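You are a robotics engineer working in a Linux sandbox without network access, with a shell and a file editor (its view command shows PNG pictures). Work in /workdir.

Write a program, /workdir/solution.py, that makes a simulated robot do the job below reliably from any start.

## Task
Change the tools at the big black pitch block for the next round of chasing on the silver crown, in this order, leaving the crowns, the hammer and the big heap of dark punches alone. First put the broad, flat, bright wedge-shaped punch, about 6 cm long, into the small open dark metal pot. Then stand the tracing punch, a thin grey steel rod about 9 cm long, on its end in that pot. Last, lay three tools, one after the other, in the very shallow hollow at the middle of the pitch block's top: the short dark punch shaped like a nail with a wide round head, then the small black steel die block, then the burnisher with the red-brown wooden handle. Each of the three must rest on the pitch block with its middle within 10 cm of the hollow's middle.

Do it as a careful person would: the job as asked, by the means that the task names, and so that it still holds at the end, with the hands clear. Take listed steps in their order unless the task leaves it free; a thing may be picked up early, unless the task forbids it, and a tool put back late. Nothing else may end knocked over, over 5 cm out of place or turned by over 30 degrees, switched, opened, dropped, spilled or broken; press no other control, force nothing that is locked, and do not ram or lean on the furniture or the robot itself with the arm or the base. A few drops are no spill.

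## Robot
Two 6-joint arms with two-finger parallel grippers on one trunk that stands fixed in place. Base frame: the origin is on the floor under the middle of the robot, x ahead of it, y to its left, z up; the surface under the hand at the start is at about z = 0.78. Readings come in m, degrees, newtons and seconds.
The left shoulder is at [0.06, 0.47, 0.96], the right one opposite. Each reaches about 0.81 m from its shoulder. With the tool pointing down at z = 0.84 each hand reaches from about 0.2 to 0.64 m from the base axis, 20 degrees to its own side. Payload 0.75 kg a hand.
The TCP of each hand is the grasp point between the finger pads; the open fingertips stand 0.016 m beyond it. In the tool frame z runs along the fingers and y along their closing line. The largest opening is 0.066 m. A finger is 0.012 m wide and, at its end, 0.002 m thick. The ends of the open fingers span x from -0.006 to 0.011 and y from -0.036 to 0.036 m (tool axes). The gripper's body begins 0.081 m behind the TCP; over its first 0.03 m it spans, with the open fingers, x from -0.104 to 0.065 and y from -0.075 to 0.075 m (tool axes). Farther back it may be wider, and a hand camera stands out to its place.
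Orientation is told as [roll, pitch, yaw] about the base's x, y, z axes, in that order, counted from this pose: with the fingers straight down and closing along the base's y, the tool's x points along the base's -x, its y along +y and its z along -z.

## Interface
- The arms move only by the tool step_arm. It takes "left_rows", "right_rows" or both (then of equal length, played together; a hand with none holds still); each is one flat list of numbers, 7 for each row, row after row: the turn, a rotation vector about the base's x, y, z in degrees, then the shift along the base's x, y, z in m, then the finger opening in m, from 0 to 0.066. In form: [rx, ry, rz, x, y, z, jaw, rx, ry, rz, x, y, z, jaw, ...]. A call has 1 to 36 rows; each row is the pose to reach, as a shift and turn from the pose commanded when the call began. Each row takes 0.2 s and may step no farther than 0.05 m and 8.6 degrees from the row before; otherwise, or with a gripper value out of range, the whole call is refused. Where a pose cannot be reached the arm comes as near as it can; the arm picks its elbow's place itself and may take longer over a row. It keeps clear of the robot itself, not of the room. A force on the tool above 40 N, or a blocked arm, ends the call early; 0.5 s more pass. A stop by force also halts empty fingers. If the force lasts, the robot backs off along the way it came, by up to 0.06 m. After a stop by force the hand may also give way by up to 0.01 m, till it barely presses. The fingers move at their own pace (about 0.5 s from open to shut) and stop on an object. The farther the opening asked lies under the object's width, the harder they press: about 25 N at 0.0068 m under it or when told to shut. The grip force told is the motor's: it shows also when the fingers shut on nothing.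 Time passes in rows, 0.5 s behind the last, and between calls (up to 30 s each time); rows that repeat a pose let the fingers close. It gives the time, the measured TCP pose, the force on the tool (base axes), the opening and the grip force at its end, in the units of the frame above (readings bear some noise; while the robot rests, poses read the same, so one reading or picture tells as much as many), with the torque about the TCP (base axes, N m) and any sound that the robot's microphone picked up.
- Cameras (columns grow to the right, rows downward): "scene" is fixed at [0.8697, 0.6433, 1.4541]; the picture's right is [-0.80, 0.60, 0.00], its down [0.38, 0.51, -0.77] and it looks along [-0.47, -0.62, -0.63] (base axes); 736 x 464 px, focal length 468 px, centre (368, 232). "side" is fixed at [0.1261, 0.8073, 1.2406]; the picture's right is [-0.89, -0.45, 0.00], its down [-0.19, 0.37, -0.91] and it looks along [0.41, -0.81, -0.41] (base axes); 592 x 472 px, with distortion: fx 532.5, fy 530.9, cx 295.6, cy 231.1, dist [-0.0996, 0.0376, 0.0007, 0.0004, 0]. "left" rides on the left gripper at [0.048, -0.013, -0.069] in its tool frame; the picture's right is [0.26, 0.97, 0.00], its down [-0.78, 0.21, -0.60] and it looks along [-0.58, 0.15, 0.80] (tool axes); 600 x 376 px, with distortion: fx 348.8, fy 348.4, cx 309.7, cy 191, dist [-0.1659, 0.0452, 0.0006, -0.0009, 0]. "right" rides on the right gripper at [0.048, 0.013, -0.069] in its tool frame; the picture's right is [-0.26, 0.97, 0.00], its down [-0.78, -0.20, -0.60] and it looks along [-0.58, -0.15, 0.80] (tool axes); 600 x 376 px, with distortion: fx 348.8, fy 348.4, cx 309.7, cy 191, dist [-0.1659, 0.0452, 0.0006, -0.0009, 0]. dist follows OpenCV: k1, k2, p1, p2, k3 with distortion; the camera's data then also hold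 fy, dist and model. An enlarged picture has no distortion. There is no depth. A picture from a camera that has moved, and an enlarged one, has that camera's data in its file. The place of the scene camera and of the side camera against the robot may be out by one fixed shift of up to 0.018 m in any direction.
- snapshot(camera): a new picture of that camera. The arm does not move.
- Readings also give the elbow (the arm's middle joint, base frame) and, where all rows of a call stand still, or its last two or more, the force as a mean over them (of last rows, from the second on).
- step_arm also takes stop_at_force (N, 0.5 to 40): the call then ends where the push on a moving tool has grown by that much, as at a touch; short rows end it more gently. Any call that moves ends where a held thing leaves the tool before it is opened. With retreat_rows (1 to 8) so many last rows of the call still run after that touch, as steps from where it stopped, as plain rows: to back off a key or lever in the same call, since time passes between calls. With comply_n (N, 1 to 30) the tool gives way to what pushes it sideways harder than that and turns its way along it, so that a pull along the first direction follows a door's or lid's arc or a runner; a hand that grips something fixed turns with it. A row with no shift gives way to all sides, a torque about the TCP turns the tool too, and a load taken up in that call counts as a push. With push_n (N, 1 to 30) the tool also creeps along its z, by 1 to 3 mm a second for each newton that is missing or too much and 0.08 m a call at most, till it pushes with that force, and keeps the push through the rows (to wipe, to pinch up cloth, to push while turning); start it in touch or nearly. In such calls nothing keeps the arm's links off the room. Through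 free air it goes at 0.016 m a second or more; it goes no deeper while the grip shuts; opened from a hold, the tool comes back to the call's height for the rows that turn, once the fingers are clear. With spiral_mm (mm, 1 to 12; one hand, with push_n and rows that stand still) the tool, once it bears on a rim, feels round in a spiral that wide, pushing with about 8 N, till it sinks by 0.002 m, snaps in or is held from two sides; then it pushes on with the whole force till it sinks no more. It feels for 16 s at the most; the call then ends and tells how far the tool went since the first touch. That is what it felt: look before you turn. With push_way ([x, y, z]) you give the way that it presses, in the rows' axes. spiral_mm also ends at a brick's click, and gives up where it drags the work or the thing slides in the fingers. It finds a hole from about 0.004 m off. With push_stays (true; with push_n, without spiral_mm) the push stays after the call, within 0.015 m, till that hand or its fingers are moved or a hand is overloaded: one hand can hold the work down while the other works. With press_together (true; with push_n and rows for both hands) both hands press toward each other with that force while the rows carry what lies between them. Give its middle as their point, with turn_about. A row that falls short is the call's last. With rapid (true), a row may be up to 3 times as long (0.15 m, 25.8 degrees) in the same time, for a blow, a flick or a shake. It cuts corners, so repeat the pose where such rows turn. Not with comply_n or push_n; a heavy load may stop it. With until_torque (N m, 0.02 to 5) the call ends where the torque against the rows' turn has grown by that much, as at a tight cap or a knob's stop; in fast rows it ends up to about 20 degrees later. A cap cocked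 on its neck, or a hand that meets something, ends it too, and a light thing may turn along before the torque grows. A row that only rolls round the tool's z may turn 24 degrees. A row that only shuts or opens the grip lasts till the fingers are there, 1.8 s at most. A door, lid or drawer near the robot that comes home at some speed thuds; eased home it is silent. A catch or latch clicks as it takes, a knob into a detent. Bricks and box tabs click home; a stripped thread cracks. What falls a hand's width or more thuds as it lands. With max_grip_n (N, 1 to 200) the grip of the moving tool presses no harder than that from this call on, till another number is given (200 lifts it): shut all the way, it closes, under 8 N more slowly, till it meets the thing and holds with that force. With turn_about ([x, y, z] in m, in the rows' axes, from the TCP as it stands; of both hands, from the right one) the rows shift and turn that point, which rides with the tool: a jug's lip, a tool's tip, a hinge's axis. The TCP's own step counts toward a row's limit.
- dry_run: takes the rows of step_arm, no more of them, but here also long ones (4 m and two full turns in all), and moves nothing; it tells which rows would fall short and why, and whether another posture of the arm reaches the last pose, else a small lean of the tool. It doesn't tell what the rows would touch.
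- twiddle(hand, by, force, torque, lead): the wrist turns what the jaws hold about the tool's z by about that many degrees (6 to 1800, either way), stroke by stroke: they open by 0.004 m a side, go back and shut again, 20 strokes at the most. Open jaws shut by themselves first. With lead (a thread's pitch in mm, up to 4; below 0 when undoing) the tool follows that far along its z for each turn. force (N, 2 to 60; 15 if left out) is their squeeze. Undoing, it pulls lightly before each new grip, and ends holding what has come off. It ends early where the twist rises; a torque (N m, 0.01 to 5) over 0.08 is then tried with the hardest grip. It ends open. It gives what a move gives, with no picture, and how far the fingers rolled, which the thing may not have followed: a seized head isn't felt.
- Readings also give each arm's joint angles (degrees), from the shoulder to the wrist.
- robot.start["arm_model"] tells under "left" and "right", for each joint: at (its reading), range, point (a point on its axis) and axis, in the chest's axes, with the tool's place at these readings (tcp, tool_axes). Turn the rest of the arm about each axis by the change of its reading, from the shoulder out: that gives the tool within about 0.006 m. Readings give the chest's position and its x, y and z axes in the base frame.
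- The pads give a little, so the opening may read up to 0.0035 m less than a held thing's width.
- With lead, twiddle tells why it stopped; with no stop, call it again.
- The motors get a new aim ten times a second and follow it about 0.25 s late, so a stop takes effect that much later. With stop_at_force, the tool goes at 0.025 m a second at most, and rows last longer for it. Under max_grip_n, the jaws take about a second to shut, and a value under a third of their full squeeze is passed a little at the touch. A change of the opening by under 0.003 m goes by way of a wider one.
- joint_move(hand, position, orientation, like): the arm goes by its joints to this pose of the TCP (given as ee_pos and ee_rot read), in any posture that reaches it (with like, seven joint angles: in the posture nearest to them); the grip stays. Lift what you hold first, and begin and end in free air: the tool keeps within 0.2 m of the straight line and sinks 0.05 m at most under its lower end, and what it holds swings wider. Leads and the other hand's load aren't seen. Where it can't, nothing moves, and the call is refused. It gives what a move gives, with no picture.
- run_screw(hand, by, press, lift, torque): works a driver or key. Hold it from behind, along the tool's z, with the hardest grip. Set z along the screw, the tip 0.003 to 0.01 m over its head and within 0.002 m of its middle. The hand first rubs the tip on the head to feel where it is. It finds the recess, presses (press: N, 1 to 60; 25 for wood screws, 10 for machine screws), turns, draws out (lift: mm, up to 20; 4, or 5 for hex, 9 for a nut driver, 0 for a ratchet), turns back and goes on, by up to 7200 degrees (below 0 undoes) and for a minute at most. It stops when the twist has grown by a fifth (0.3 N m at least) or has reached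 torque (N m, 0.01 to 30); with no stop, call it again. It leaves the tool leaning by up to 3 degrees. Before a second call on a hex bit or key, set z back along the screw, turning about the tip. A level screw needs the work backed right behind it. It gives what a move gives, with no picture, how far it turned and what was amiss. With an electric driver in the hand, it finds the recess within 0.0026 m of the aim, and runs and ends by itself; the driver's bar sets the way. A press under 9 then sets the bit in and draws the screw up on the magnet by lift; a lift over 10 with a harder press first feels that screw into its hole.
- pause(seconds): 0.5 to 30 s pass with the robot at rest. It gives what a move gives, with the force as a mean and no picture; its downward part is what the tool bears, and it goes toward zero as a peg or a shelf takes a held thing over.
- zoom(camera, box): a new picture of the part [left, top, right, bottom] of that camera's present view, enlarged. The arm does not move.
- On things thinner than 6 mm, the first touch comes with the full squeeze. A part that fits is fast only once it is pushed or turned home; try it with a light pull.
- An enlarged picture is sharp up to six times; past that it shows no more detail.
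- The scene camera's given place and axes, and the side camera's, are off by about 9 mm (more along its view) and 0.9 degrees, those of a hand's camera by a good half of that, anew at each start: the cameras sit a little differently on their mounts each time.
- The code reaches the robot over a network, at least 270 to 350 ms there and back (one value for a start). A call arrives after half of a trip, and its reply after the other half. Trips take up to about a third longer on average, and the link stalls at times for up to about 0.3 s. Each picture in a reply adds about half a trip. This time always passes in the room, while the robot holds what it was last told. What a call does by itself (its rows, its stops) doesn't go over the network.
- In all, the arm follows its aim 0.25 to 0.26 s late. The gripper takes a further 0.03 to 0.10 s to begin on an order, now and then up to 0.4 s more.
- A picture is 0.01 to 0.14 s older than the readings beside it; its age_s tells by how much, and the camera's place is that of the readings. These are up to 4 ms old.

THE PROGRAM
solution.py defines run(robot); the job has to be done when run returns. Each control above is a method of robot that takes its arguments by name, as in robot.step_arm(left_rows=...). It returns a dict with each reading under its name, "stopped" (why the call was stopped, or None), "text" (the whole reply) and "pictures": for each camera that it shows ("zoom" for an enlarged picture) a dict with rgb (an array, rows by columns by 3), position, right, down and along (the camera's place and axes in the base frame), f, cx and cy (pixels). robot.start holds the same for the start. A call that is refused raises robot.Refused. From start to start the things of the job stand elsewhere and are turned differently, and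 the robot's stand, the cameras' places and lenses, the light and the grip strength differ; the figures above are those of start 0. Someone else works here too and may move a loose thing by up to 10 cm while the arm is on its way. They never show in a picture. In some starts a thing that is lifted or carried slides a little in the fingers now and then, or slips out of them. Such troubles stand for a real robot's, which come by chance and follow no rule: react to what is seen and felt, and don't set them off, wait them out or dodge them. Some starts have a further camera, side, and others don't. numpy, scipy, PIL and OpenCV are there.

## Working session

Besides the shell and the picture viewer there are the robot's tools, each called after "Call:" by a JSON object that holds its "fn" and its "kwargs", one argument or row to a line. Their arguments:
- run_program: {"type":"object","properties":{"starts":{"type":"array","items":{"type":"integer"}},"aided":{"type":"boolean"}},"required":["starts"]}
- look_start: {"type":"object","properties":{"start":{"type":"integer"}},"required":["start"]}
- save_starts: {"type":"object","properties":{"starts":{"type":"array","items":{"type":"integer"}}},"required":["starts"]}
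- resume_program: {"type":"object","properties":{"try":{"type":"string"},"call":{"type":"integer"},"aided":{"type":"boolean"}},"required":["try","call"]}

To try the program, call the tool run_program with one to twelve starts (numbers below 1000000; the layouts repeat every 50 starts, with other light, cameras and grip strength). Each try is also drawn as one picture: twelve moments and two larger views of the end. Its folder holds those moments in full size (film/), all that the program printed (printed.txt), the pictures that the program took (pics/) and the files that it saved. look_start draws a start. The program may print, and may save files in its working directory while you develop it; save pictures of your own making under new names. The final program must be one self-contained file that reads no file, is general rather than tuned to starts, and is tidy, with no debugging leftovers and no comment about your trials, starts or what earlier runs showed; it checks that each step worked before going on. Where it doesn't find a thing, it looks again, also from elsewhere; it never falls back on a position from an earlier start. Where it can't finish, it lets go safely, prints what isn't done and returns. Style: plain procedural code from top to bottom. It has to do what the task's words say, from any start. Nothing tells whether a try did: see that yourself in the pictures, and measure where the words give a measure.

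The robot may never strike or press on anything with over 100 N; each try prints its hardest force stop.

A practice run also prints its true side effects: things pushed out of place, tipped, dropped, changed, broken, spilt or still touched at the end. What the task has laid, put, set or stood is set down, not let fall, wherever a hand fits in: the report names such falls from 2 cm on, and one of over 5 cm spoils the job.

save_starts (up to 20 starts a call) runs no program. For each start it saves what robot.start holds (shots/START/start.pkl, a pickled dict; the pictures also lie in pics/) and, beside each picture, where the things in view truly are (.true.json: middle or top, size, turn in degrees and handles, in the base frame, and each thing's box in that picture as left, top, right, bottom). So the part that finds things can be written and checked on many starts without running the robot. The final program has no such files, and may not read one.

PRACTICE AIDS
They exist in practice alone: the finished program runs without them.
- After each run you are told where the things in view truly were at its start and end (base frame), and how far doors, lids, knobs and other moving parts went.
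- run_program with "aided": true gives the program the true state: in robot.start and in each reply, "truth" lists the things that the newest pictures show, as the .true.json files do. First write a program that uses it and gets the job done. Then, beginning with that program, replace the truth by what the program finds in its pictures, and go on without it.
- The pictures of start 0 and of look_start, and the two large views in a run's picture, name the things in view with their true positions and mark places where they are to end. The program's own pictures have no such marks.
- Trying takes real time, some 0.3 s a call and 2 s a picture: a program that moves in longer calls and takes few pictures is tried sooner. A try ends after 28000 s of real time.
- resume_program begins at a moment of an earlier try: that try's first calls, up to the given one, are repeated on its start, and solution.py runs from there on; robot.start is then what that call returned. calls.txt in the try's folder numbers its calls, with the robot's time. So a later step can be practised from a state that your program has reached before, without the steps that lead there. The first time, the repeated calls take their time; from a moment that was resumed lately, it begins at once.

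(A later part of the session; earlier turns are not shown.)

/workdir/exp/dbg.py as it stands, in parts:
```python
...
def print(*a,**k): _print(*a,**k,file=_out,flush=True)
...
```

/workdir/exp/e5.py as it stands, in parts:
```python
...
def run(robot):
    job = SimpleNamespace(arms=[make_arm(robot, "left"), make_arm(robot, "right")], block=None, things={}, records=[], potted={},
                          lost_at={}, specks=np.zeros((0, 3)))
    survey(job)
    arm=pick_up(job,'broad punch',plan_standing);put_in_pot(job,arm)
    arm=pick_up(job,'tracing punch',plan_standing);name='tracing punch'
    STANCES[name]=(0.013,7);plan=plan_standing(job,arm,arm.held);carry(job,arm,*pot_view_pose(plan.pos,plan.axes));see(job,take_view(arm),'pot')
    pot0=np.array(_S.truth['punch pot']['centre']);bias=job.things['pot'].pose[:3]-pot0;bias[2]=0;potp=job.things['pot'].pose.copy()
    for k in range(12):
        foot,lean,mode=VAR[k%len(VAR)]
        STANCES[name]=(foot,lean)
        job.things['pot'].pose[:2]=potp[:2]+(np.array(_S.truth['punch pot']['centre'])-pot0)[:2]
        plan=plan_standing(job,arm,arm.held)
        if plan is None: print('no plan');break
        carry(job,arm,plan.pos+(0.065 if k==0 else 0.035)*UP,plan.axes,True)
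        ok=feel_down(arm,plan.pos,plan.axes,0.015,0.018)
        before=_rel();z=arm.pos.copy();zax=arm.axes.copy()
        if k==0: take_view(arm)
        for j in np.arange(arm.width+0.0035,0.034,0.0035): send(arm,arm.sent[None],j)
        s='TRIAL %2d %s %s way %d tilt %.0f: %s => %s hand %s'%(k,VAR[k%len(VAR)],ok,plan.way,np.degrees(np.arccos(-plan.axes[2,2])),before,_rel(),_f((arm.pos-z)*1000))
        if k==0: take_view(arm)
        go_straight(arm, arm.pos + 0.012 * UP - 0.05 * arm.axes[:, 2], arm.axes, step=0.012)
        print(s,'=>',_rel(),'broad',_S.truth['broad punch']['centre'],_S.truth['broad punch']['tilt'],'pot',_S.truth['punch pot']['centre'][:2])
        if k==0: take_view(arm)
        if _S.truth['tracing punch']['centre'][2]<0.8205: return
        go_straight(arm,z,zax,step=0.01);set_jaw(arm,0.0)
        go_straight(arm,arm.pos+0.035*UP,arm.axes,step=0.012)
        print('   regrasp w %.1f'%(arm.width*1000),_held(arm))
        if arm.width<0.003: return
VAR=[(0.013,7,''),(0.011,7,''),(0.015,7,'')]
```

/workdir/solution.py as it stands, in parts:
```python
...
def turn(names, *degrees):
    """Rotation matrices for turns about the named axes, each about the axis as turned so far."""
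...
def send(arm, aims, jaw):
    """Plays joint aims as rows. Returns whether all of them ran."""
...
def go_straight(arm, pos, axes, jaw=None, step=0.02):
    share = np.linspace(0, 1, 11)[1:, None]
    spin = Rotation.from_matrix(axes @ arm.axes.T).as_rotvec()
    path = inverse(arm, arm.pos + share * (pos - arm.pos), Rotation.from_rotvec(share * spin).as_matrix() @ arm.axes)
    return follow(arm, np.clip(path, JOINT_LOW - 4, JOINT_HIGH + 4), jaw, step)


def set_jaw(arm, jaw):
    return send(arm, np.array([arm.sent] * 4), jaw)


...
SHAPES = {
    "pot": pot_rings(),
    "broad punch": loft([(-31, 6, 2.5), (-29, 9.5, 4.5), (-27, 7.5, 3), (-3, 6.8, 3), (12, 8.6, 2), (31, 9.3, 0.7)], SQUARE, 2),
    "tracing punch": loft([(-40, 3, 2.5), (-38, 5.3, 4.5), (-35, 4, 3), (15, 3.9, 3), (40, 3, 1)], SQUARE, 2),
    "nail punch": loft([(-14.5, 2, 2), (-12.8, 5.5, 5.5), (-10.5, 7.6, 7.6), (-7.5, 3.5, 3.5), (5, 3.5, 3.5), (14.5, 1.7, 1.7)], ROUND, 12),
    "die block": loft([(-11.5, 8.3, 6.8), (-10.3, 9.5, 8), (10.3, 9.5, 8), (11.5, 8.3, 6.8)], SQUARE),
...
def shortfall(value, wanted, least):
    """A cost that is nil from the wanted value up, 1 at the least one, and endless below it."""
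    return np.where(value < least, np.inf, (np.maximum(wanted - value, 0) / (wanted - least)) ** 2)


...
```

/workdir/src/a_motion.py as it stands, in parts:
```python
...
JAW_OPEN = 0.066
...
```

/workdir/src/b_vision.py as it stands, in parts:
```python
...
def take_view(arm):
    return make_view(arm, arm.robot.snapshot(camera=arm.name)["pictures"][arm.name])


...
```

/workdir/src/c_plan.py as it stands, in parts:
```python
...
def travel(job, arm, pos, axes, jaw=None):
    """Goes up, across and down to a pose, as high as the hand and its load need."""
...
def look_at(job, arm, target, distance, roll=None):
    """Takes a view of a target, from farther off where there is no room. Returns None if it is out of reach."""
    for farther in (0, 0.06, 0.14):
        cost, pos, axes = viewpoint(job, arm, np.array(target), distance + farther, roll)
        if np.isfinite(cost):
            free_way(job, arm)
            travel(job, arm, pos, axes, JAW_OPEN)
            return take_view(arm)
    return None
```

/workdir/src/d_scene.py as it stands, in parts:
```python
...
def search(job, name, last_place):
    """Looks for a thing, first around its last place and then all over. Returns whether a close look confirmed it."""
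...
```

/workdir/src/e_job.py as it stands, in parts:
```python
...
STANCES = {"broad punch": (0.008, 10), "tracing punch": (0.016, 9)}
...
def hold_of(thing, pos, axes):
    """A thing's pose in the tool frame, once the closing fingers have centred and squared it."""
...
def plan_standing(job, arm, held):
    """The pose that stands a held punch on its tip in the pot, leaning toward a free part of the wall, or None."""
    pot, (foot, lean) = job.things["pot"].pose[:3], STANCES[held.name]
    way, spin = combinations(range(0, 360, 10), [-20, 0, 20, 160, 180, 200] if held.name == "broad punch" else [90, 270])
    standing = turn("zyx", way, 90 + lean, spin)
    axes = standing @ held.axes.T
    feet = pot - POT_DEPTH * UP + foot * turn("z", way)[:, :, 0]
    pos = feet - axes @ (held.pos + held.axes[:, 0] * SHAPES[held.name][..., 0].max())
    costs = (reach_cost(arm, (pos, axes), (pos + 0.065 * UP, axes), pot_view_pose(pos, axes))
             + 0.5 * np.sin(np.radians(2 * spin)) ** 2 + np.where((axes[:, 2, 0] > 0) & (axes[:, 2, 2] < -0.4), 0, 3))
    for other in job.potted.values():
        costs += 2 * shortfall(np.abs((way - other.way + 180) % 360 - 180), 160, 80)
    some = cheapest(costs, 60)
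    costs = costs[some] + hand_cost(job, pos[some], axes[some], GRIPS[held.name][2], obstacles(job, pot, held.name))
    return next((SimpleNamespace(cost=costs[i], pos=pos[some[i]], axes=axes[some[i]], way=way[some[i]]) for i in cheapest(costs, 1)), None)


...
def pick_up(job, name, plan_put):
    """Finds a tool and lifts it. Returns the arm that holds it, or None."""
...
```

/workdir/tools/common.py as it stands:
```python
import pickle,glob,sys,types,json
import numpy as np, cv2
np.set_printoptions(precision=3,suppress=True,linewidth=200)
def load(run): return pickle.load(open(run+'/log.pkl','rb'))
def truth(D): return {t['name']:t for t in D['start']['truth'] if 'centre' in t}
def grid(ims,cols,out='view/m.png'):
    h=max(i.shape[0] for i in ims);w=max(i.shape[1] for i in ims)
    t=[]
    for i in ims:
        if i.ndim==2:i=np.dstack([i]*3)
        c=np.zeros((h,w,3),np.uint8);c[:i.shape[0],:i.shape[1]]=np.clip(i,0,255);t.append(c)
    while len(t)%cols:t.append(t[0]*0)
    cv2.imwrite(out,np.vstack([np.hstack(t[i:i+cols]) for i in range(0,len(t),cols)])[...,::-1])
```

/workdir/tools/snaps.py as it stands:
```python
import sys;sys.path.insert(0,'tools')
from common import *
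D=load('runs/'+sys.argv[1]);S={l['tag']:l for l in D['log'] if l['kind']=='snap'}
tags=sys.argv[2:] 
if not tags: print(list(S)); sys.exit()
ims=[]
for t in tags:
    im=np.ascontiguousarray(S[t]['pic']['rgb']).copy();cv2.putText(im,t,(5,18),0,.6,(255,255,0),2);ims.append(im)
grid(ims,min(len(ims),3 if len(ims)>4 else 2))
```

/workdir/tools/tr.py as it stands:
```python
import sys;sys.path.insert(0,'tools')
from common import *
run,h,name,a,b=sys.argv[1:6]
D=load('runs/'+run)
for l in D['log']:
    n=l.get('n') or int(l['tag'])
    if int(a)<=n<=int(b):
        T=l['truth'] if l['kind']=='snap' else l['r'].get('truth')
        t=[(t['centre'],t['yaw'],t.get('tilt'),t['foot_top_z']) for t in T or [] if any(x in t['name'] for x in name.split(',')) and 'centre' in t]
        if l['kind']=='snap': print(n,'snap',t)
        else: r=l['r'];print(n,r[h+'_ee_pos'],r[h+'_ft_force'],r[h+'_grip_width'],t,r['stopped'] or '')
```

Call:
{"fn": "run_program", "kwargs": {
  "starts": [2,9,0],
  "aided": true
}}

```text
start 2: the program ran to its end; ended at 226 s after 110 calls; force stops 0; side effects: none; picture: runs/016_start2/film.png
truly, at the start (base frame, m): broad punch middle [0.48, 0.03, 0.854], turned -90.0 degrees; punch pot middle [0.752, 0.311, 0.807], turned 152.0 degrees; tracing punch middle [0.44, -0.09, 0.854], turned -90.0 degrees; punch pot top [0.752, 0.311, 0.784], turned 152.0 degrees; doming punch middle [0.428, 0.357, 0.785], turned -106.0 degrees; pitch block hollow top [0.555, -0.028, 0.842], turned 90.0 degrees; steel die block middle [0.353, 0.272, 0.788], turned 26.0 degrees; burnisher middle [0.488, -0.557, 0.788], turned -123.0 degrees; pitch block middle [0.518, -0.027, 0.819], turned 90.0 degrees; silver offcut middle [0.544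, 0.005, 0.843], turned 90.0 degrees; scale tare button middle [0.594, 0.485, 0.799], slid to -0.0 (shut 0.0, open 0.002); far left upper drawer middle [0.477, 0.345, 0.637], slid to 0.0 (shut 0.0, open 0.34)
truly, at the end (base frame, m): broad punch middle [0.766, 0.312, 0.812], turned -175.0 degrees; punch pot middle [0.752, 0.311, 0.807], turned 153.0 degrees; tracing punch middle [0.75, 0.31, 0.812], turned 95.0 degrees; punch pot top [0.752, 0.311, 0.784], turned 153.0 degrees; doming punch middle [0.428, 0.357, 0.785], turned -106.0 degrees; pitch block hollow top [0.555, -0.028, 0.842], turned 90.0 degrees; steel die block middle [0.353, 0.272, 0.788], turned 26.0 degrees; burnisher middle [0.488, -0.557, 0.788], turned -123.0 degrees; finished hollow crown middle [0.88, 0.31, 0.841], turned -90.0 degrees; scale tare button middle [0.594, 0.485, 0.799], slid to -0.0 (shut 0.0, open 0.002); felt buff middle [0.86, 0.425, 0.797], turned -20.0 degrees; scale middle [0.68, 0.54, 0.789], turned -90.0 degrees; polish tin lid middle [0.9, 0.54, 0.808], turned -90.0 degrees; polish tin middle [0.9, 0.54, 0.795], turned -90.0 degrees; silver crown middle [0.93, 0.11, 0.853], turned -90.0 degrees; silver offering plate middle [0.93, 0.11, 0.788], turned -90.0 degrees
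truly, parts that move: scale tare button slides from 0 (shut) to 2 (open) mm: -0 at the start, -0 to -0 on the way, -0 at the end; far left upper drawer slides from 0 (shut) to 340 (open) mm: 0 at the start, 0 to 0 on the way, 0 at the end; middle left upper drawer slides from 0 (shut) to 340 (open) mm: 0 at the start, 0 to 0 on the way, 0 at the end; middle left lower drawer slides from 0 (shut) to 340 (open) mm: 0 at the start, 0 to 0 on the way, 0 at the end

start 9: the program ran to its end; ended at 236 s after 113 calls; force stops 0; side effects: none; picture: runs/016_start9/film.png
truly, at the start (base frame, m): broad punch middle [0.53, 0.03, 0.854], turned -90.0 degrees; punch pot middle [0.737, 0.381, 0.807], turned 176.0 degrees; tracing punch middle [0.49, -0.09, 0.854], turned -90.0 degrees; punch pot top [0.737, 0.381, 0.784], turned 176.0 degrees; doming punch middle [0.567, 0.323, 0.785], turned 107.0 degrees; pitch block hollow top [0.605, -0.028, 0.842], turned 90.0 degrees; steel die block middle [0.434, 0.338, 0.788], turned -99.0 degrees; burnisher middle [0.538, -0.394, 0.788], turned -171.0 degrees; pitch block middle [0.568, -0.027, 0.819], turned 90.0 degrees
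truly, at the end (base frame, m): broad punch middle [0.755, 0.374, 0.814], turned 159.0 degrees; punch pot middle [0.737, 0.381, 0.807], turned 176.0 degrees; tracing punch middle [0.737, 0.382, 0.812], turned 40.0 degrees; punch pot top [0.737, 0.381, 0.784], turned 176.0 degrees; doming punch middle [0.567, 0.323, 0.785], turned 107.0 degrees; pitch block hollow top [0.605, -0.028, 0.842], turned 90.0 degrees; steel die block middle [0.434, 0.338, 0.788], turned -99.0 degrees; burnisher middle [0.538, -0.394, 0.788], turned -171.0 degrees; scale tare button middle [0.644, 0.485, 0.799], slid to -0.0 (shut 0.0, open 0.002); scale middle [0.73, 0.54, 0.789], turned -90.0 degrees; felt buff middle [0.91, 0.425, 0.797], turned -20.0 degrees; finished hollow crown middle [0.93, 0.31, 0.841], turned -90.0 degrees; silver crown middle [0.98, 0.11, 0.853], turned -90.0 degrees; scrap tin lid middle [1.08, 0.43, 0.838], turned -90.0 degrees; silver offering plate middle [0.98, 0.11, 0.788], turned -90.0 degrees; scrap tin middle [1.08, 0.43, 0.81], turned -90.0 degrees
truly, parts that move: scale tare button slides from 0 (shut) to 2 (open) mm: -0 at the start, -0 to -0 on the way, -0 at the end; middle left upper drawer slides from 0 (shut) to 340 (open) mm: 0 at the start, 0 to 0 on the way, 0 at the end; far left upper drawer slides from 0 (shut) to 340 (open) mm: 0 at the start, 0 to 0 on the way, 0 at the end

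start 0: the program ran to its end; ended at 222 s after 112 calls; force stops 0; side effects: none; picture: runs/016_start0/film.png
truly, at the start (base frame, m): broad punch middle [0.48, 0.08, 0.854], turned -90.0 degrees; punch pot middle [0.586, 0.401, 0.807], turned 0.0 degrees; tracing punch middle [0.44, -0.04, 0.854], turned -90.0 degrees; punch pot top [0.586, 0.401, 0.784], turned 0.0 degrees; doming punch middle [0.51, 0.427, 0.785], turned 22.0 degrees; pitch block hollow top [0.555, 0.022, 0.842], turned 90.0 degrees; steel die block middle [0.343, 0.358, 0.788], turned -91.0 degrees; burnisher middle [0.491, -0.498, 0.788], turned -105.0 degrees; pitch block middle [0.518, 0.023, 0.819], turned 90.0 degrees; middle left upper drawer middle [0.477, -0.175, 0.637], slid to 0.0 (shut 0.0, open 0.34); far left upper drawer middle [0.477, 0.395, 0.637], slid to 0.0 (shut 0.0, open 0.34); scale tare button middle [0.594, 0.535, 0.799], slid to -0.0 (shut 0.0, open 0.002)
truly, at the end (base frame, m): broad punch middle [0.597, 0.392, 0.812], turned 139.0 degrees; punch pot middle [0.586, 0.401, 0.807], turned 0.0 degrees; tracing punch middle [0.583, 0.4, 0.812], turned 86.0 degrees; punch pot top [0.586, 0.401, 0.784], turned 0.0 degrees; doming punch middle [0.51, 0.427, 0.785], turned 22.0 degrees; pitch block hollow top [0.555, 0.022, 0.842], turned 90.0 degrees; steel die block middle [0.343, 0.358, 0.788], turned -91.0 degrees; burnisher middle [0.491, -0.498, 0.788], turned -105.0 degrees; scale tare button middle [0.594, 0.535, 0.799], slid to -0.0 (shut 0.0, open 0.002); scale middle [0.68, 0.59, 0.789], turned -90.0 degrees; far left upper drawer middle [0.477, 0.395, 0.637], slid to 0.0 (shut 0.0, open 0.34); finished hollow crown middle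 [0.88, 0.36, 0.841], turned -90.0 degrees; far left lower drawer middle [0.477, 0.395, 0.5], slid to 0.0 (shut 0.0, open 0.34)
truly, parts that move: middle left upper drawer slides from 0 (shut) to 340 (open) mm: 0 at the start, 0 to 0 on the way, 0 at the end; far left upper drawer slides from 0 (shut) to 340 (open) mm: 0 at the start, 0 to 0 on the way, 0 at the end; scale tare button slides from 0 (shut) to 2 (open) mm: -0 at the start, -0 to -0 on the way, -0 at the end; far left lower drawer slides from 0 (shut) to 340 (open) mm: 0 at the start, 0 to 0 on the way, 0 at the end; middle left lower drawer slides from 0 (shut) to 340 (open) mm: 0 at the start, 0 to 0 on the way, 0 at the end
```

```bash
cd /workdir && for s in 2 9 0; do grep -E 'TRIAL|no p|Error|STOP' runs/016_start$s/trace.txt | cut -c1-250; done
```

```text
TRIAL  0 (0.013, 7, '') True way 220 tilt 48: r14 a-135 z824 y32 t92 => r2 a-153 z812 y95 t44 hand [ 0.3 -0.7  1. ] => r2 a-153 z812 y95 t44 broad [0.766, 0.312, 0.812] 63 pot [0.752, 0.311]
TRIAL  0 (0.013, 7, '') True way 130 tilt 48: r17 a123 z824 y-22 t93 => r1 a90 z812 y40 t136 hand [-0.4  0.3 -0.1] => r1 a90 z812 y40 t136 broad [0.755, 0.374, 0.814] 72 pot [0.737, 0.381]
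TRIAL  0 (0.013, 7, '') True way 170 tilt 48: r18 a177 z824 y3 t89 => r3 a-162 z812 y86 t44 hand [ 0.2  0.6 -1.2] => r3 a-162 z812 y86 t44 broad [0.597, 0.392, 0.812] 63 pot [0.586, 0.401]
```

```bash
cd /workdir && for s in 2 9 0; do python tools/tr.py 016_start$s left tracing 99 112 | cut -c1-150 | sed 's/\[[^]]*\] \[[^]]*\] 0/ 0/'; done; python tools/snaps.py 016_start0; python tools/snaps.py 016_start0 $(python tools/snaps.py 016_start0 | tr -d "[]'," | awk '{print $(NF-3),$(NF-2),$(NF-1),$NF}')
```

```text
99  0.0096 [([0.741, 0.301, 0.824], 32.0, 91, [0.783, 0.864])] 
100  0.0096 [([0.742, 0.301, 0.824], 32.0, 92, [0.783, 0.864])] 
101 snap [([0.742, 0.301, 0.824], 32.0, 91, [0.783, 0.864])]
102  0.0136 [([0.75, 0.31, 0.812], 95.0, 44, [0.781, 0.844])] 
103  0.0165 [([0.75, 0.31, 0.812], 95.0, 44, [0.781, 0.844])] 
104  0.0205 [([0.75, 0.31, 0.812], 95.0, 44, [0.781, 0.844])] 
105  0.0234 [([0.75, 0.31, 0.812], 95.0, 44, [0.781, 0.844])] 
106  0.0272 [([0.75, 0.31, 0.812], 95.0, 44, [0.781, 0.844])] 
107  0.0305 [([0.75, 0.31, 0.812], 95.0, 44, [0.781, 0.844])] 
108 snap [([0.75, 0.31, 0.812], 95.0, 44, [0.781, 0.844])]
109  0.0305 [([0.75, 0.31, 0.812], 95.0, 44, [0.781, 0.844])] 
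110 snap [([0.75, 0.31, 0.812], 95.0, 44, [0.781, 0.844])]
99  0.0094 [([0.727, 0.395, 0.824], -22.0, 94, [0.783, 0.865])] 
100  0.0094 [([0.728, 0.395, 0.824], -22.0, 94, [0.783, 0.865])] 
101  0.0094 [([0.728, 0.395, 0.824], -22.0, 93, [0.783, 0.864])] 
102  0.0094 [([0.728, 0.395, 0.824], -22.0, 93, [0.783, 0.865])] 
103 snap [([0.728, 0.395, 0.824], -23.0, 93, [0.783, 0.865])]
104  0.0122 [([0.737, 0.382, 0.812], 40.0, 136, [0.781, 0.844])] 
105  0.0161 [([0.737, 0.382, 0.812], 40.0, 136, [0.781, 0.844])] 
106  0.0206 [([0.737, 0.382, 0.812], 40.0, 136, [0.781, 0.844])] 
107  0.0234 [([0.737, 0.382, 0.812], 40.0, 136, [0.781, 0.844])] 
108  0.0272 [([0.737, 0.382, 0.812], 40.0, 136, [0.781, 0.844])] 
109  0.0303 [([0.737, 0.382, 0.812], 40.0, 136, [0.781, 0.844])] 
110  0.0344 [([0.737, 0.382, 0.812], 40.0, 136, [0.781, 0.844])] 
111 snap [([0.737, 0.382, 0.812], 40.0, 136, [0.781, 0.844])]
112  0.0344 [([0.737, 0.382, 0.812], 40.0, 136, [0.781, 0.844])] 
99  0.006 [([0.568, 0.402, 0.824], 3.0, 89, [0.784, 0.864])] 
100  0.006 [([0.568, 0.402, 0.824], 3.0, 89, [0.784, 0.864])] 
101  0.006 [([0.568, 0.402, 0.824], 3.0, 89, [0.784, 0.865])] 
102 snap [([0.568, 0.402, 0.824], 3.0, 89, [0.784, 0.865])]
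103  0.0085 [([0.583, 0.4, 0.812], 86.0, 44, [0.781, 0.844])] 
104  0.0128 [([0.583, 0.4, 0.812], 86.0, 44, [0.781, 0.844])] 
105  0.0169 [([0.583, 0.4, 0.812], 86.0, 44, [0.781, 0.844])] 
106  0.0197 [([0.583, 0.4, 0.812], 86.0, 44, [0.781, 0.844])] 
107  0.0239 [([0.583, 0.4, 0.812], 86.0, 44, [0.781, 0.844])] 
108  0.0267 [([0.583, 0.4, 0.812], 86.0, 44, [0.781, 0.844])] 
109  0.0307 [([0.583, 0.4, 0.812], 86.0, 44, [0.781, 0.844])] 
110 snap [([0.583, 0.4, 0.812], 86.0, 44, [0.781, 0.844])]
111  0.0307 [([0.583, 0.4, 0.812], 86.0, 44, [0.781, 0.844])] 
112 snap [([0.583, 0.4, 0.812], 86.0, 44, [0.781, 0.844])]
['5', '7', '9', '11', '14', '16', '18', '20', '22', '25', '27', '29', '31', '34', '36', '38', '40', '42', '44', '46', '60', '73', '75', '77', '91', '102', '110', '112']
```

View /workdir/view/m.png

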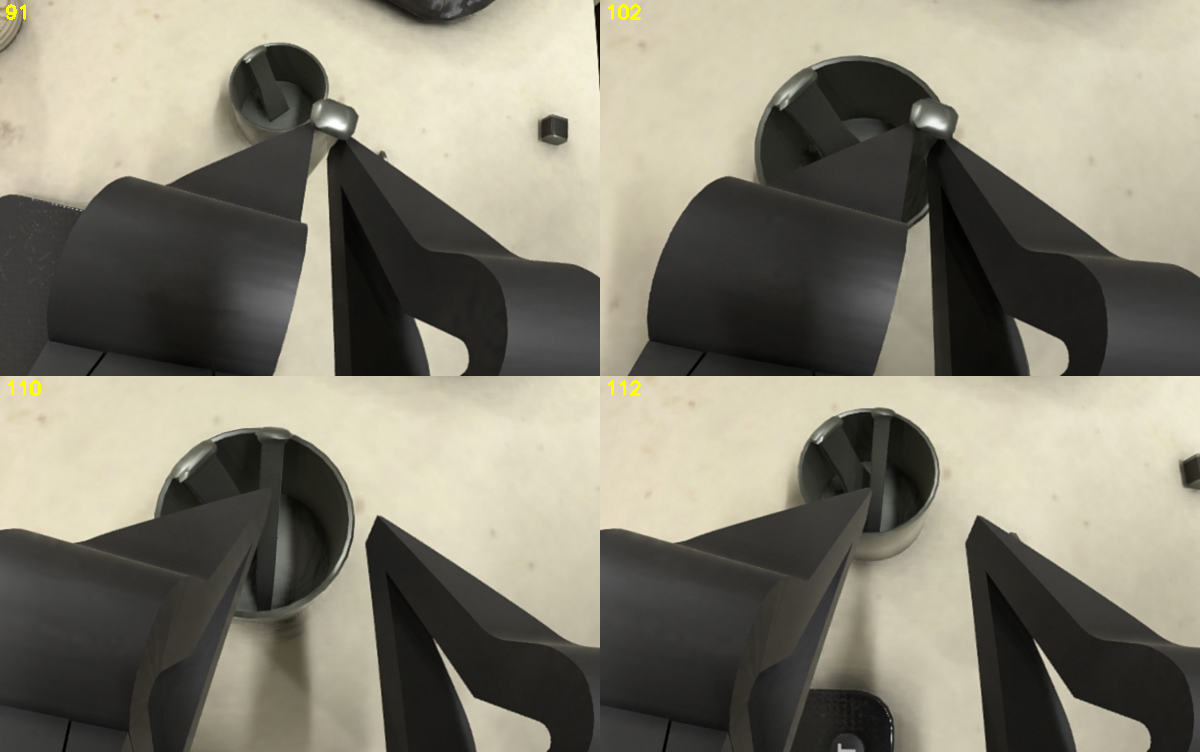

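```bash
cd /workdir && cat > tools/stance.py <<'EOF'
import re,sys,glob,numpy as np
num=lambda s:np.array([float(x) for x in re.findall(r'-?\d+\.?\d*',s)])
for d in sys.argv[1:]:
    try: L=open(d+'/trace.txt').read().split('\n')
    except: continue
    pot=None
    for l in L:
        m=re.search(r'see -> True pot \[(.*?)\].*true \[(.*?)\]',l)
        if m: pot=(num(m[1])[:3],num(m[2]))
        m=re.search(r'feel_down -> (\w+) aim \[(.*?)\] miss \[(.*?)\] tilt (\d+) head (-?\d+).*held \[(.*?)\] y(-?\d+) t(\d\d+) \| true \[(.*?)\] y(-?\d+) t(\d+)',l)
        if m and pot and int(m[8])>50:
            b=num(m[6])-pot[0];t=num(m[9])-pot[1]-[0,0,28];yaw=float(m[7]);R=np.array([[-np.cos(np.radians(yaw)),-np.sin(np.radians(yaw))],[np.sin(np.radians(yaw)),-np.cos(np.radians(yaw))]])
            print(d[5:],'rod' if b[2]>-15 else '   ',m[1],'tilt',m[4],'head',m[5],'way',(yaw+360)%360-180,'miss',np.r_[R@num(m[3])[:2],num(m[3])[2]].round(1),'believed',np.r_[R@b[:2],b[2]].round(1),'true-bel',np.r_[R@(t-b)[:2],(t-b)[2]].round(1),'t',m[8],m[11],'dyaw',(float(m[10])-yaw+180)%360-180)
EOF
python tools/stance.py runs/013* runs/014_start9 runs/015* runs/016* | cut -c1-170
```

```text
013_start2     True tilt 43 head 0 way 1.0 miss [0.2 1.1 1.8] believed [ 13.8   0.9 -18.6] true-bel [-1.8 -0.1 -1.4] t 80 80 dyaw -8.0
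013_start2 rod True tilt 57 head -40 way 139.0 miss [-0.8 -0.  -1. ] believed [ 21.2   0.4 -12.3] true-bel [ 0.  -0.5  0.3] t 81 102 dyaw 2.0
013_start3     True tilt 44 head -50 way -51.0 miss [0.1 4.8 1.9] believed [ 13.7   5.3 -18.4] true-bel [-0.   0.4 -1.6] t 80 82 dyaw -14.0
013_start3 rod True tilt 56 head -60 way 122.0 miss [-0.9 -2.2 -0.3] believed [ 21.1  -3.4 -11.6] true-bel [-0.2  1.  -0.4] t 81 102 dyaw 1.0
013_start4     True tilt 43 head -50 way -48.0 miss [ 0.4  2.1 -0. ] believed [ 14.3   1.7 -20.3] true-bel [-0.2  0.5  0.3] t 81 81 dyaw -12.0
013_start4 rod True tilt 57 head -40 way 142.0 miss [ 0.7 -1.1  0.1] believed [ 22.7  -2.1 -11.3] true-bel [-1.5  0.9 -0.7] t 81 102 dyaw -1.0
013_start5     True tilt 44 head -50 way -52.0 miss [1.5 2.5 2.9] believed [ 15.2   3.4 -17.4] true-bel [-2.9  1.  -2.6] t 81 80 dyaw -9.0
013_start5     False tilt 45 head 90 way 89.0 miss [ -0.6  -0.  -14.4] believed [ 21.6   0.3 -25.9] true-bel [-10.5  -5.1   7.9] t 81 90 dyaw 97.0
013_start6     True tilt 43 head -40 way -39.0 miss [ 1.6 -0.   1.3] believed [ 15.2  -0.2 -19.1] true-bel [ 1.7 -1.6 -0.9] t 80 83 dyaw -4.0
013_start6 rod True tilt 56 head -60 way 122.0 miss [-0.3 -5.5  1.2] believed [ 21.9  -6.6 -10.2] true-bel [ 1.   1.7 -1.8] t 81 100 dyaw -8.0
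013_start7     True tilt 43 head 10 way 11.0 miss [ 2.7 -1.   2.6] believed [ 16.5  -1.4 -17.7] true-bel [-1.2  1.5 -2.3] t 81 81 dyaw -11.0
013_start7 rod True tilt 57 head -30 way 150.0 miss [-0.7 -1.   0.1] believed [ 21.4  -1.1 -11.3] true-bel [-0.6 -3.  -0.7] t 81 104 dyaw 20.0
013_start8     True tilt 43 head -110 way -113.0 miss [1.6 0.3 4.7] believed [ 15.    1.3 -15.8] true-bel [ 2.1 -0.5 -4.2] t 80 86 dyaw 0.0
013_start8 rod True tilt 32 head 60 way 65.0 miss [ 2.  -1.5  3.7] believed [24.4 -3.8 -7.7] true-bel [-1.6  2.3 -4.3] t 81 80 dyaw -14.0
013_start9     True tilt 43 head 10 way 11.0 miss [2.3 0.1 2.8] believed [ 16.   -0.4 -17.5] true-bel [-1.5  1.6 -2.5] t 81 81 dyaw -17.0
013_start9 rod True tilt 57 head -30 way 152.0 miss [-1.7 -2.4  0.3] believed [ 20.1  -3.3 -11. ] true-bel [-1.7  0.7 -1. ] t 80 102 dyaw -3.0
014_start9     True tilt 43 head -20 way -19.0 miss [-0.  -0.2  5.1] believed [ 13.5  -0.5 -15.3] true-bel [ 0.4  0.  -4.7] t 80 82 dyaw 0.0
014_start9 rod True tilt 56 head -40 way 140.0 miss [ 1.8 -1.6 -0.2] believed [ 23.8  -1.7 -11.5] true-bel [-2.7 -0.2 -0.5] t 81 106 dyaw -1.0
015_start2     True tilt 43 head 0 way 0.0 miss [2.3 0.2 1.6] believed [ 16.    0.2 -18.7] true-bel [-2.   0.8 -1.3] t 81 80 dyaw -11.0
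015_start2 rod True tilt 51 head -39 way 157.0 miss [-0.7 -0.9 -0.3] believed [ 18.9   0.3 -11.2] true-bel [-0.5 -0.1  0.2] t 86 96 dyaw -3.0
015_start9     True tilt 43 head 10 way 9.0 miss [0.9 0.7 3. ] believed [ 14.4   1.  -17.4] true-bel [ 0.   0.8 -2.6] t 80 81 dyaw -6.0
015_start9 rod True tilt 51 head 19 way 176.0 miss [-1.6  1.6  0.9] believed [ 18.    3.3 -10.2] true-bel [-2.1 -1.2 -0.8] t 86 96 dyaw 19.0
016_start0     True tilt 44 head -40 way -38.0 miss [0.7 0.7 4. ] believed [ 14.4   0.2 -16.4] true-bel [-0.2 -0.5 -3.6] t 80 81 dyaw -8.0
016_start0 rod True tilt 48 head -94 way 168.0 miss [-0.1 -0.4  1.2] believed [ 17.7   0.3 -10. ] true-bel [ 0.1  2.5 -1. ] t 83 89 dyaw 15.0
016_start2     True tilt 44 head 0 way 0.0 miss [1.8 0.7 3.1] believed [ 15.5   0.6 -17.3] true-bel [-2.5  0.4 -2.7] t 81 81 dyaw -8.0
016_start2 rod True tilt 48 head -44 way -141.0 miss [-0.3  1.  -0.2] believed [ 17.4   1.3 -11.4] true-bel [-3.4  0.1  0.4] t 83 92 dyaw -7.0
016_start9     True tilt 44 head -20 way -19.0 miss [ 1.8 -1.1  2. ] believed [ 15.3  -1.5 -18.4] true-bel [-0.1  0.4 -1.6] t 80 82 dyaw -1.0
016_start9 rod True tilt 48 head 34 way 133.0 miss [-1.8 -0.8  2.2] believed [15.7 -1.9 -8.9] true-bel [ 0.7 -1.  -2.1] t 83 93 dyaw 25.0
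```

```bash
cd /workdir && python -c "import mujoco; print(mujoco.__version__)" 2>&1; python -m pip list 2>/dev/null | head -40; grep -E 'carry|feel_down|grasp|slip' runs/013_start5/trace.txt | tail -7 | cut -c1-200; python tools/tr.py 013_start5 left tracing,pot 88 103 | cut -c1-220
```

```text
3.10.0
# 68 t  167  feel_down -> True aim [568.6 439.8 843. ] miss [2.9 0.4 2.9] tilt 44 head -50 y.z 0.00 x.z 0.69 held [578.5 432.4 817.5] y128 t81 | true [576. 437. 815.] y119 t80 #68 (cpu 0.0)
# 84 t  198  feel_down -> True aim [390.1  -7.7 868.6] miss [1.2 0.  2.6] tilt 36 head -90 y.z 0.00 x.z -0.59 (cpu 0.0)
# 86 t  202 grasp -> True tracing punch w 9.7 held [389.3 -42.5 891. ] y-91 t1 | true [387. -41. 891.] y-93 t4 #86 (cpu 0.7)
# 87 t  207  carry -> True aim [566.8 383.8 966.8] miss [-0.6 -1.  -3.3] w 9.7 held [565.9 393.3 926.3] y-92 t81 | true [563. 394. 925.] y-113 t82 #87 (cpu 0.0)
# 91 t  216  carry -> True aim [567.2 453.1 925.7] miss [ 1.1 -0.6 -0.4] w 65.8 held [568.1 463.1 888.1] y-92 t81 | true [571. 455. 819.] y6 t108 #91 (cpu 0.0)
# 92 t  218  carry -> True aim [567.2 453.1 878.7] miss [ 0.9 -2.  -3.1] w 65.8 held [568.1 461.6 838.4] y-91 t81 | true [571. 455. 819.] y6 t108 #92 (cpu 0.0)
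#103 t  233  feel_down -> False aim [567.2 453.1 860.7] miss [  0.   -0.6 -14.4] tilt 45 head 90 y.z -0.00 x.z 0.70 held [567.3 463.2 809.2] y-91 t81 | true [570. 455. 817.] y6 t90 #103 (cpu 0.0)
88 snap [([0.565, 0.444, 0.807], -139.0, 0, [0.78, 0.835]), ([0.563, 0.394, 0.924], -113.0, 83, [0.884, 0.965])]
89 [0.5282, 0.4288, 1.1168] [16.8, -5.0, 6.7] 0.0658 [([0.565, 0.444, 0.807], -139.0, 0, [0.78, 0.835]), ([0.571, 0.455, 0.819], 6.0, 108, [0.784, 0.853])] 
90 snap [([0.565, 0.444, 0.807], -139.0, 0, [0.78, 0.835]), ([0.571, 0.455, 0.819], 6.0, 108, [0.784, 0.853])]
91 [0.5702, 0.4518, 0.9296] [-11.6, 4.7, 1.5] 0.0658 [([0.565, 0.444, 0.807], -139.0, 0, [0.78, 0.835]), ([0.571, 0.455, 0.819], 6.0, 108, [0.784, 0.853])] 
92 [0.5705, 0.4503, 0.8798] [5.1, -2.0, 6.2] 0.0658 [([0.565, 0.444, 0.807], -139.0, 0, [0.78, 0.835]), ([0.571, 0.455, 0.819], 6.0, 108, [0.784, 0.853])] 
93 [0.57, 0.4508, 0.876] [4.2, 0.0, -5.5] 0.0658 [([0.565, 0.444, 0.807], -139.0, 0, [0.78, 0.835]), ([0.571, 0.455, 0.819], 6.0, 108, [0.784, 0.853])] 
94 [0.5697, 0.4514, 0.8758] [18.7, -6.7, -3.3] 0.0658 [([0.565, 0.444, 0.807], -139.0, 0, [0.78, 0.835]), ([0.571, 0.455, 0.819], 6.0, 108, [0.784, 0.853])] 
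95 [0.5686, 0.4531, 0.87] [-11.1, 3.3, 2.8] 0.0658 [([0.565, 0.444, 0.807], -139.0, 0, [0.78, 0.835]), ([0.571, 0.455, 0.819], 6.0, 108, [0.784, 0.853])] 
96 [0.5699, 0.453, 0.8699] [-7.2, 0.7, 2.2] 0.0658 [([0.565, 0.444, 0.807], -139.0, 0, [0.78, 0.835]), ([0.571, 0.455, 0.819], 6.0, 108, [0.784, 0.853])] 
97 [0.5699, 0.4532, 0.8669] [-17.6, 5.2, 2.7] 0.0658 [([0.565, 0.444, 0.807], -139.0, 0, [0.78, 0.835]), ([0.571, 0.455, 0.819], 6.0, 108, [0.784, 0.853])] 
98 [0.5704, 0.4513, 0.8629] [0.9, 0.4, 3.9] 0.0658 [([0.565, 0.444, 0.807], -139.0, 0, [0.78, 0.835]), ([0.571, 0.455, 0.819], 6.0, 108, [0.784, 0.853])] 
99 [0.5706, 0.451, 0.8616] [1.7, -0.4, 4.9] 0.0658 [([0.565, 0.444, 0.807], -139.0, 0, [0.78, 0.835]), ([0.571, 0.455, 0.819], 6.0, 108, [0.784, 0.853])] 
100 [0.5706, 0.4515, 0.8591] [5.8, -3.4, 3.9] 0.0658 [([0.565, 0.444, 0.807], -139.0, 0, [0.78, 0.835]), ([0.571, 0.455, 0.819], 6.0, 108, [0.784, 0.853])] 
101 [0.5696, 0.4535, 0.8536] [-2.2, 0.2, 4.1] 0.0658 [([0.565, 0.444, 0.807], -139.0, 0, [0.78, 0.835]), ([0.57, 0.455, 0.817], 6.0, 90, [0.784, 0.851])] 
102 [0.57, 0.4518, 0.8514] [-1.5, 0.4, 4.4] 0.0658 [([0.565, 0.444, 0.807], -139.0, 0, [0.78, 0.835]), ([0.57, 0.455, 0.817], 6.0, 90, [0.784, 0.851])] 
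103 [0.5699, 0.4515, 0.8504] [-2.8, 1.5, 3.6] 0.0658 [([0.565, 0.444, 0.807], -139.0, 0, [0.78, 0.835]), ([0.57, 0.455, 0.817], 6.0, 90, [0.784, 0.851])] 
```

```bash
cd /workdir && python - <<'EOF'
s=open('src/c_plan.py').read()
s=s.replace("travel(job, arm, pos, axes, JAW_OPEN)\n            return take_view(arm)","travel(job, arm, pos, axes, None if arm.held else JAW_OPEN)\n            return take_view(arm)")
open('src/c_plan.py','w').write(s)
EOF
cat > tools/toy.py <<'EOF'
import mujoco,numpy as np,sys
from scipy.spatial.transform import Rotation as Ro
def mesh(name,secs):
    v=[(x/1000,a*y*w/1000,b*z*h/1000) for x,w,h in secs for y,z in((1,.65),(.75,1)) for a in(-1,1) for b in(-1,1)]
    return '<mesh name="%s" vertex="%s"/>'%(name,' '.join('%g'%c for p in v for c in p))
def model(mu,cone='elliptic',R=0.0295,N=16):
    walls=''.join('<geom type="box" size="0.0017 %g 0.0275" pos="%g %g 0.0235" euler="0 0 %g"/>'%((R+.0034)*np.tan(np.pi/N),(R+.0017)*np.cos(a),(R+.0017)*np.sin(a),np.degrees(a)) for a in np.arange(N)*2*np.pi/N)
    x='''<mujoco><option timestep="0.002" cone="%s" impratio="10" integrator="implicitfast"/><default><geom friction="%g 0.002 0.0001" density="7800" solref="0.005 1"/></default><asset>%s</asset><worldbody>
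    <body name="pot"><geom type="box" size=".04 .04 .002" pos="0 0 -0.002"/>%s</body>
    <body name="rod"><freejoint/><geom type="mesh" mesh="r1"/><geom type="mesh" mesh="r2"/></body>
    <body name="broad"><freejoint/><geom type="mesh" mesh="b1"/><geom type="mesh" mesh="b2"/></body></worldbody></mujoco>'''%(cone,mu,
    mesh('r1',[(-40,3,2.5),(-38,5.3,4.5),(-35.5,5,4.2)])+mesh('r2',[(-35.5,4,3),(15,3.9,3),(40,3,1)])+mesh('b1',[(-31,6,2.5),(-29,9.5,4.5),(-27,9,4.2)])+mesh('b2',[(-27,7.5,3),(-3,7.5,3),(31,9.3,.7)]),walls)
    return mujoco.MjModel.from_xml_string(x)
def put(d,i,half,foot,lat,way,lean,side,spin=0,drop=0):
    R=Ro.from_euler('Z',way,degrees=True)*Ro.from_euler('X',side,degrees=True)*Ro.from_euler('YX',[90+lean,spin],degrees=True)
    f=Ro.from_euler('Z',way,degrees=True).apply([foot,lat,drop+0.0004])
    d.qpos[7*i:7*i+3]=f-R.apply([half,0,0]);d.qpos[7*i+3:7*i+7]=np.roll(R.as_quat(),1);d.qvel[6*i:6*i+6]=0
def state(d,i,half):
    ax=Ro.from_quat(np.roll(d.qpos[7*i+3:7*i+7],-1)).apply([1,0,0]);return np.degrees(np.arccos(-ax[2])),(d.qpos[7*i:7*i+3]+ax*half)[:2]
def trial(m,rng,b,r,opp=0,noise=1.0):
    d=mujoco.MjData(m);n=lambda s:rng.normal()*s*noise;w=rng.uniform(0,360)
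    d.qpos[0:3]=[1,0,1]
    put(d,1,.031,b[0]+n(.0018),n(.002),w,b[1]+n(1.5),n(1.5),n(3))
    for _ in range(500): mujoco.mj_step(m,d)
    bl=state(d,1,.031)[0]
    for _ in range(30):
        lean=r[1]+n(1.5);grip=r[0]+.068*np.sin(np.radians(r[1]))+n(.0018)
        grip=min(grip,.0285+.017*np.tan(np.radians(lean))-.0025)
        put(d,0,.04,grip-.068*np.sin(np.radians(lean)),n(.002),w+180+opp,lean,n(2),n(5),r[2] if len(r)>2 else 0);mujoco.mj_forward(m,d)
        if min([c.dist for c in d.contact[:d.ncon] if 1 in(m.geom_bodyid[c.geom1]-1,m.geom_bodyid[c.geom2]-1)],default=0)>-0.0003: break
    for _ in range(900): mujoco.mj_step(m,d)
    return bl,state(d,0,.04)[0]
def stats(m,b,r,opp=0,n=40):
    rng=np.random.default_rng(0);a=np.array([trial(m,rng,b,r,opp) for _ in range(n)])
    return 'broad %s rod %s'%(np.histogram(a[:,0],[0,24,33,100])[0],np.histogram(a[:,1],[0,18,28,38,100])[0])
if __name__=='__main__':
    for mu in(.15,.2,.25,.3,.4):
        m=model(mu)
        print(mu,'base45',stats(m,(.008,10),(.016,9),45),'| 4deg',stats(m,(.008,10),(.014,6),30))
EOF
time python tools/toy.py
```

```text
0.15 base45 broad [ 0 31  9] rod [18  0  1 21] | 4deg broad [ 0 33  7] rod [ 1  8  6 25]
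0.2 base45 broad [ 3 37  0] rod [23  3  1 13] | 4deg broad [ 2 38  0] rod [10 13  4 13]
0.25 base45 broad [28 12  0] rod [37  0  1  2] | 4deg broad [27 13  0] rod [33  0  3  4]
0.3 base45 broad [38  2  0] rod [40  0  0  0] | 4deg broad [40  0  0] rod [35  5  0  0]
0.4 base45 broad [39  1  0] rod [40  0  0  0] | 4deg broad [40  0  0] rod [36  4  0  0]
real	0m16.897s
user	0m16.928s
sys	0m0.057s
```

```bash
cd /workdir && cat > tools/toy2.py <<'EOF'
exec(open('tools/toy.py').read().split("if __name__")[0])
for mu in(.19,.225):
    m=model(mu);print('mu',mu)
    for b in((.008,10),(.004,12),(.002,14)):
        for r in((.016,9),(.018,9),(.019,7),(.021,5),(.004,21)):
            print(b,r,stats(m,b,r,0,50))
EOF
time python tools/toy2.py
```

```text
mu 0.19
(0.008, 10) (0.016, 9) broad [ 0 49  1] rod [21 11 16  2]
(0.008, 10) (0.018, 9) broad [ 0 49  1] rod [40  4  5  1]
(0.008, 10) (0.019, 7) broad [ 0 49  1] rod [44  2  3  1]
(0.008, 10) (0.021, 5) broad [ 0 49  1] rod [48  0  0  2]
(0.008, 10) (0.004, 21) broad [ 1 49  0] rod [ 0 32 17  1]
(0.004, 12) (0.016, 9) broad [ 0 26 24] rod [18  5  4 23]
(0.004, 12) (0.018, 9) broad [ 0 37 13] rod [29  3  5 13]
(0.004, 12) (0.019, 7) broad [ 0 26 24] rod [24  2  1 23]
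(0.004, 12) (0.021, 5) broad [ 0 26 24] rod [26  0  0 24]
(0.004, 12) (0.004, 21) broad [ 0 38 12] rod [ 0 26 12 12]
(0.002, 14) (0.016, 9) broad [ 0 11 39] rod [ 8  1  2 39]
(0.002, 14) (0.018, 9) broad [ 0 11 39] rod [ 9  1  1 39]
(0.002, 14) (0.019, 7) broad [ 0 11 39] rod [11  0  0 39]
(0.002, 14) (0.021, 5) broad [ 0 11 39] rod [11  0  0 39]
(0.002, 14) (0.004, 21) broad [ 0 11 39] rod [ 0  9  2 38]
mu 0.225
(0.008, 10) (0.016, 9) broad [22 28  0] rod [46  0  4  0]
(0.008, 10) (0.018, 9) broad [22 28  0] rod [50  0  0  0]
(0.008, 10) (0.019, 7) broad [22 28  0] rod [50  0  0  0]
(0.008, 10) (0.021, 5) broad [22 28  0] rod [49  0  0  1]
(0.008, 10) (0.004, 21) broad [19 31  0] rod [ 0 17 32  1]
(0.004, 12) (0.016, 9) broad [ 0 46  4] rod [38  4  3  5]
(0.004, 12) (0.018, 9) broad [ 1 43  6] rod [44  0  0  6]
(0.004, 12) (0.019, 7) broad [ 0 46  4] rod [45  0  0  5]
(0.004, 12) (0.021, 5) broad [ 0 46  4] rod [45  0  0  5]
(0.004, 12) (0.004, 21) broad [ 0 45  5] rod [ 0 28 17  5]
(0.002, 14) (0.016, 9) broad [ 0 27 23] rod [20  6  1 23]
(0.002, 14) (0.018, 9) broad [ 0 30 20] rod [29  0  1 20]
(0.002, 14) (0.019, 7) broad [ 0 27 23] rod [26  0  1 23]
(0.002, 14) (0.021, 5) broad [ 0 27 23] rod [27  0  0 23]
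(0.002, 14) (0.004, 21) broad [ 0 28 22] rod [ 0 22  6 22]
real	1m40.962s
user	1m39.275s
sys	0m0.084s
```

```bash
cd /workdir && python - <<'EOF'
s=open('src/e_job.py').read()
s=s.replace('[-20, 0, 20, 160, 180, 200] if held.name == "broad punch" else [90, 270])','[-20, 0, 20, 160, 180, 200])')
s=s.replace("+ 0.5 * np.sin(np.radians(2 * spin)) ** 2 +","+ 2 * np.sin(np.radians(spin)) ** 2 +")
s=s.replace('''    axes = standing @ held.axes.T
''','''    tip = SHAPES[held.name][-1].mean(0)
    axes = standing @ (held.axes @ turn("y", np.degrees(np.arctan2(-tip[2], tip[0])))).T
''')
s=s.replace("pos = feet - axes @ (held.pos + held.axes[:, 0] * SHAPES[held.name][..., 0].max())","pos = feet - axes @ (held.pos + held.axes @ tip)")
s=s.replace("2 * shortfall(np.abs((way - other.way + 180) % 360 - 180), 160, 80)","8 * shortfall(np.abs((way - other.way + 180) % 360 - 180), 180, 80)")
open('src/e_job.py','w').write(s)
s=open('exp/e5.py').read()
s=s.replace("for j in np.arange(arm.width+0.0035,0.034,0.0035): send(arm,arm.sent[None],j)","set_jaw(arm,0.028)")
s=s.replace("VAR=[(0.013,7,''),(0.011,7,''),(0.015,7,'')]","VAR=[(0.0205,6.5,''),(0.019,7.5,''),(0.022,5,'')]").replace("STANCES[name]=(0.013,7)","STANCES[name]=(0.0205,6.5)")
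s=s.replace("    arm=pick_up(job,'tracing punch',plan_standing)","    STANCES['tracing punch']=(0.0205,6.5);arm=pick_up(job,'tracing punch',plan_standing)")
s=s.replace("        go_straight(arm,z,zax,step=0.01);set_jaw(arm,0.0)\n","""        go_straight(arm,z,zax,step=0.01);set_jaw(arm,0.0)
        t=_S.truth['tracing punch'];pp=t['tilt'] if t['tilt']<=90 else 180-t['tilt']
        arm.held=hold_of(SimpleNamespace(name=name,pose=np.r_[np.array(t['centre'])+bias,t['yaw'],pp-2]),arm.pos,arm.axes) if t['tilt']<=90 else None
        if arm.held is None:
            arm.held=hold_of(SimpleNamespace(name=name,pose=np.r_[np.array(t['centre'])+bias,t['yaw'],pp-2]),arm.pos,arm.axes)
""")
open('exp/e5.py','w').write(s)
EOF
cat src/*.py exp/e5.py exp/dbg.py > solution.py
```

```text
(no output)
```

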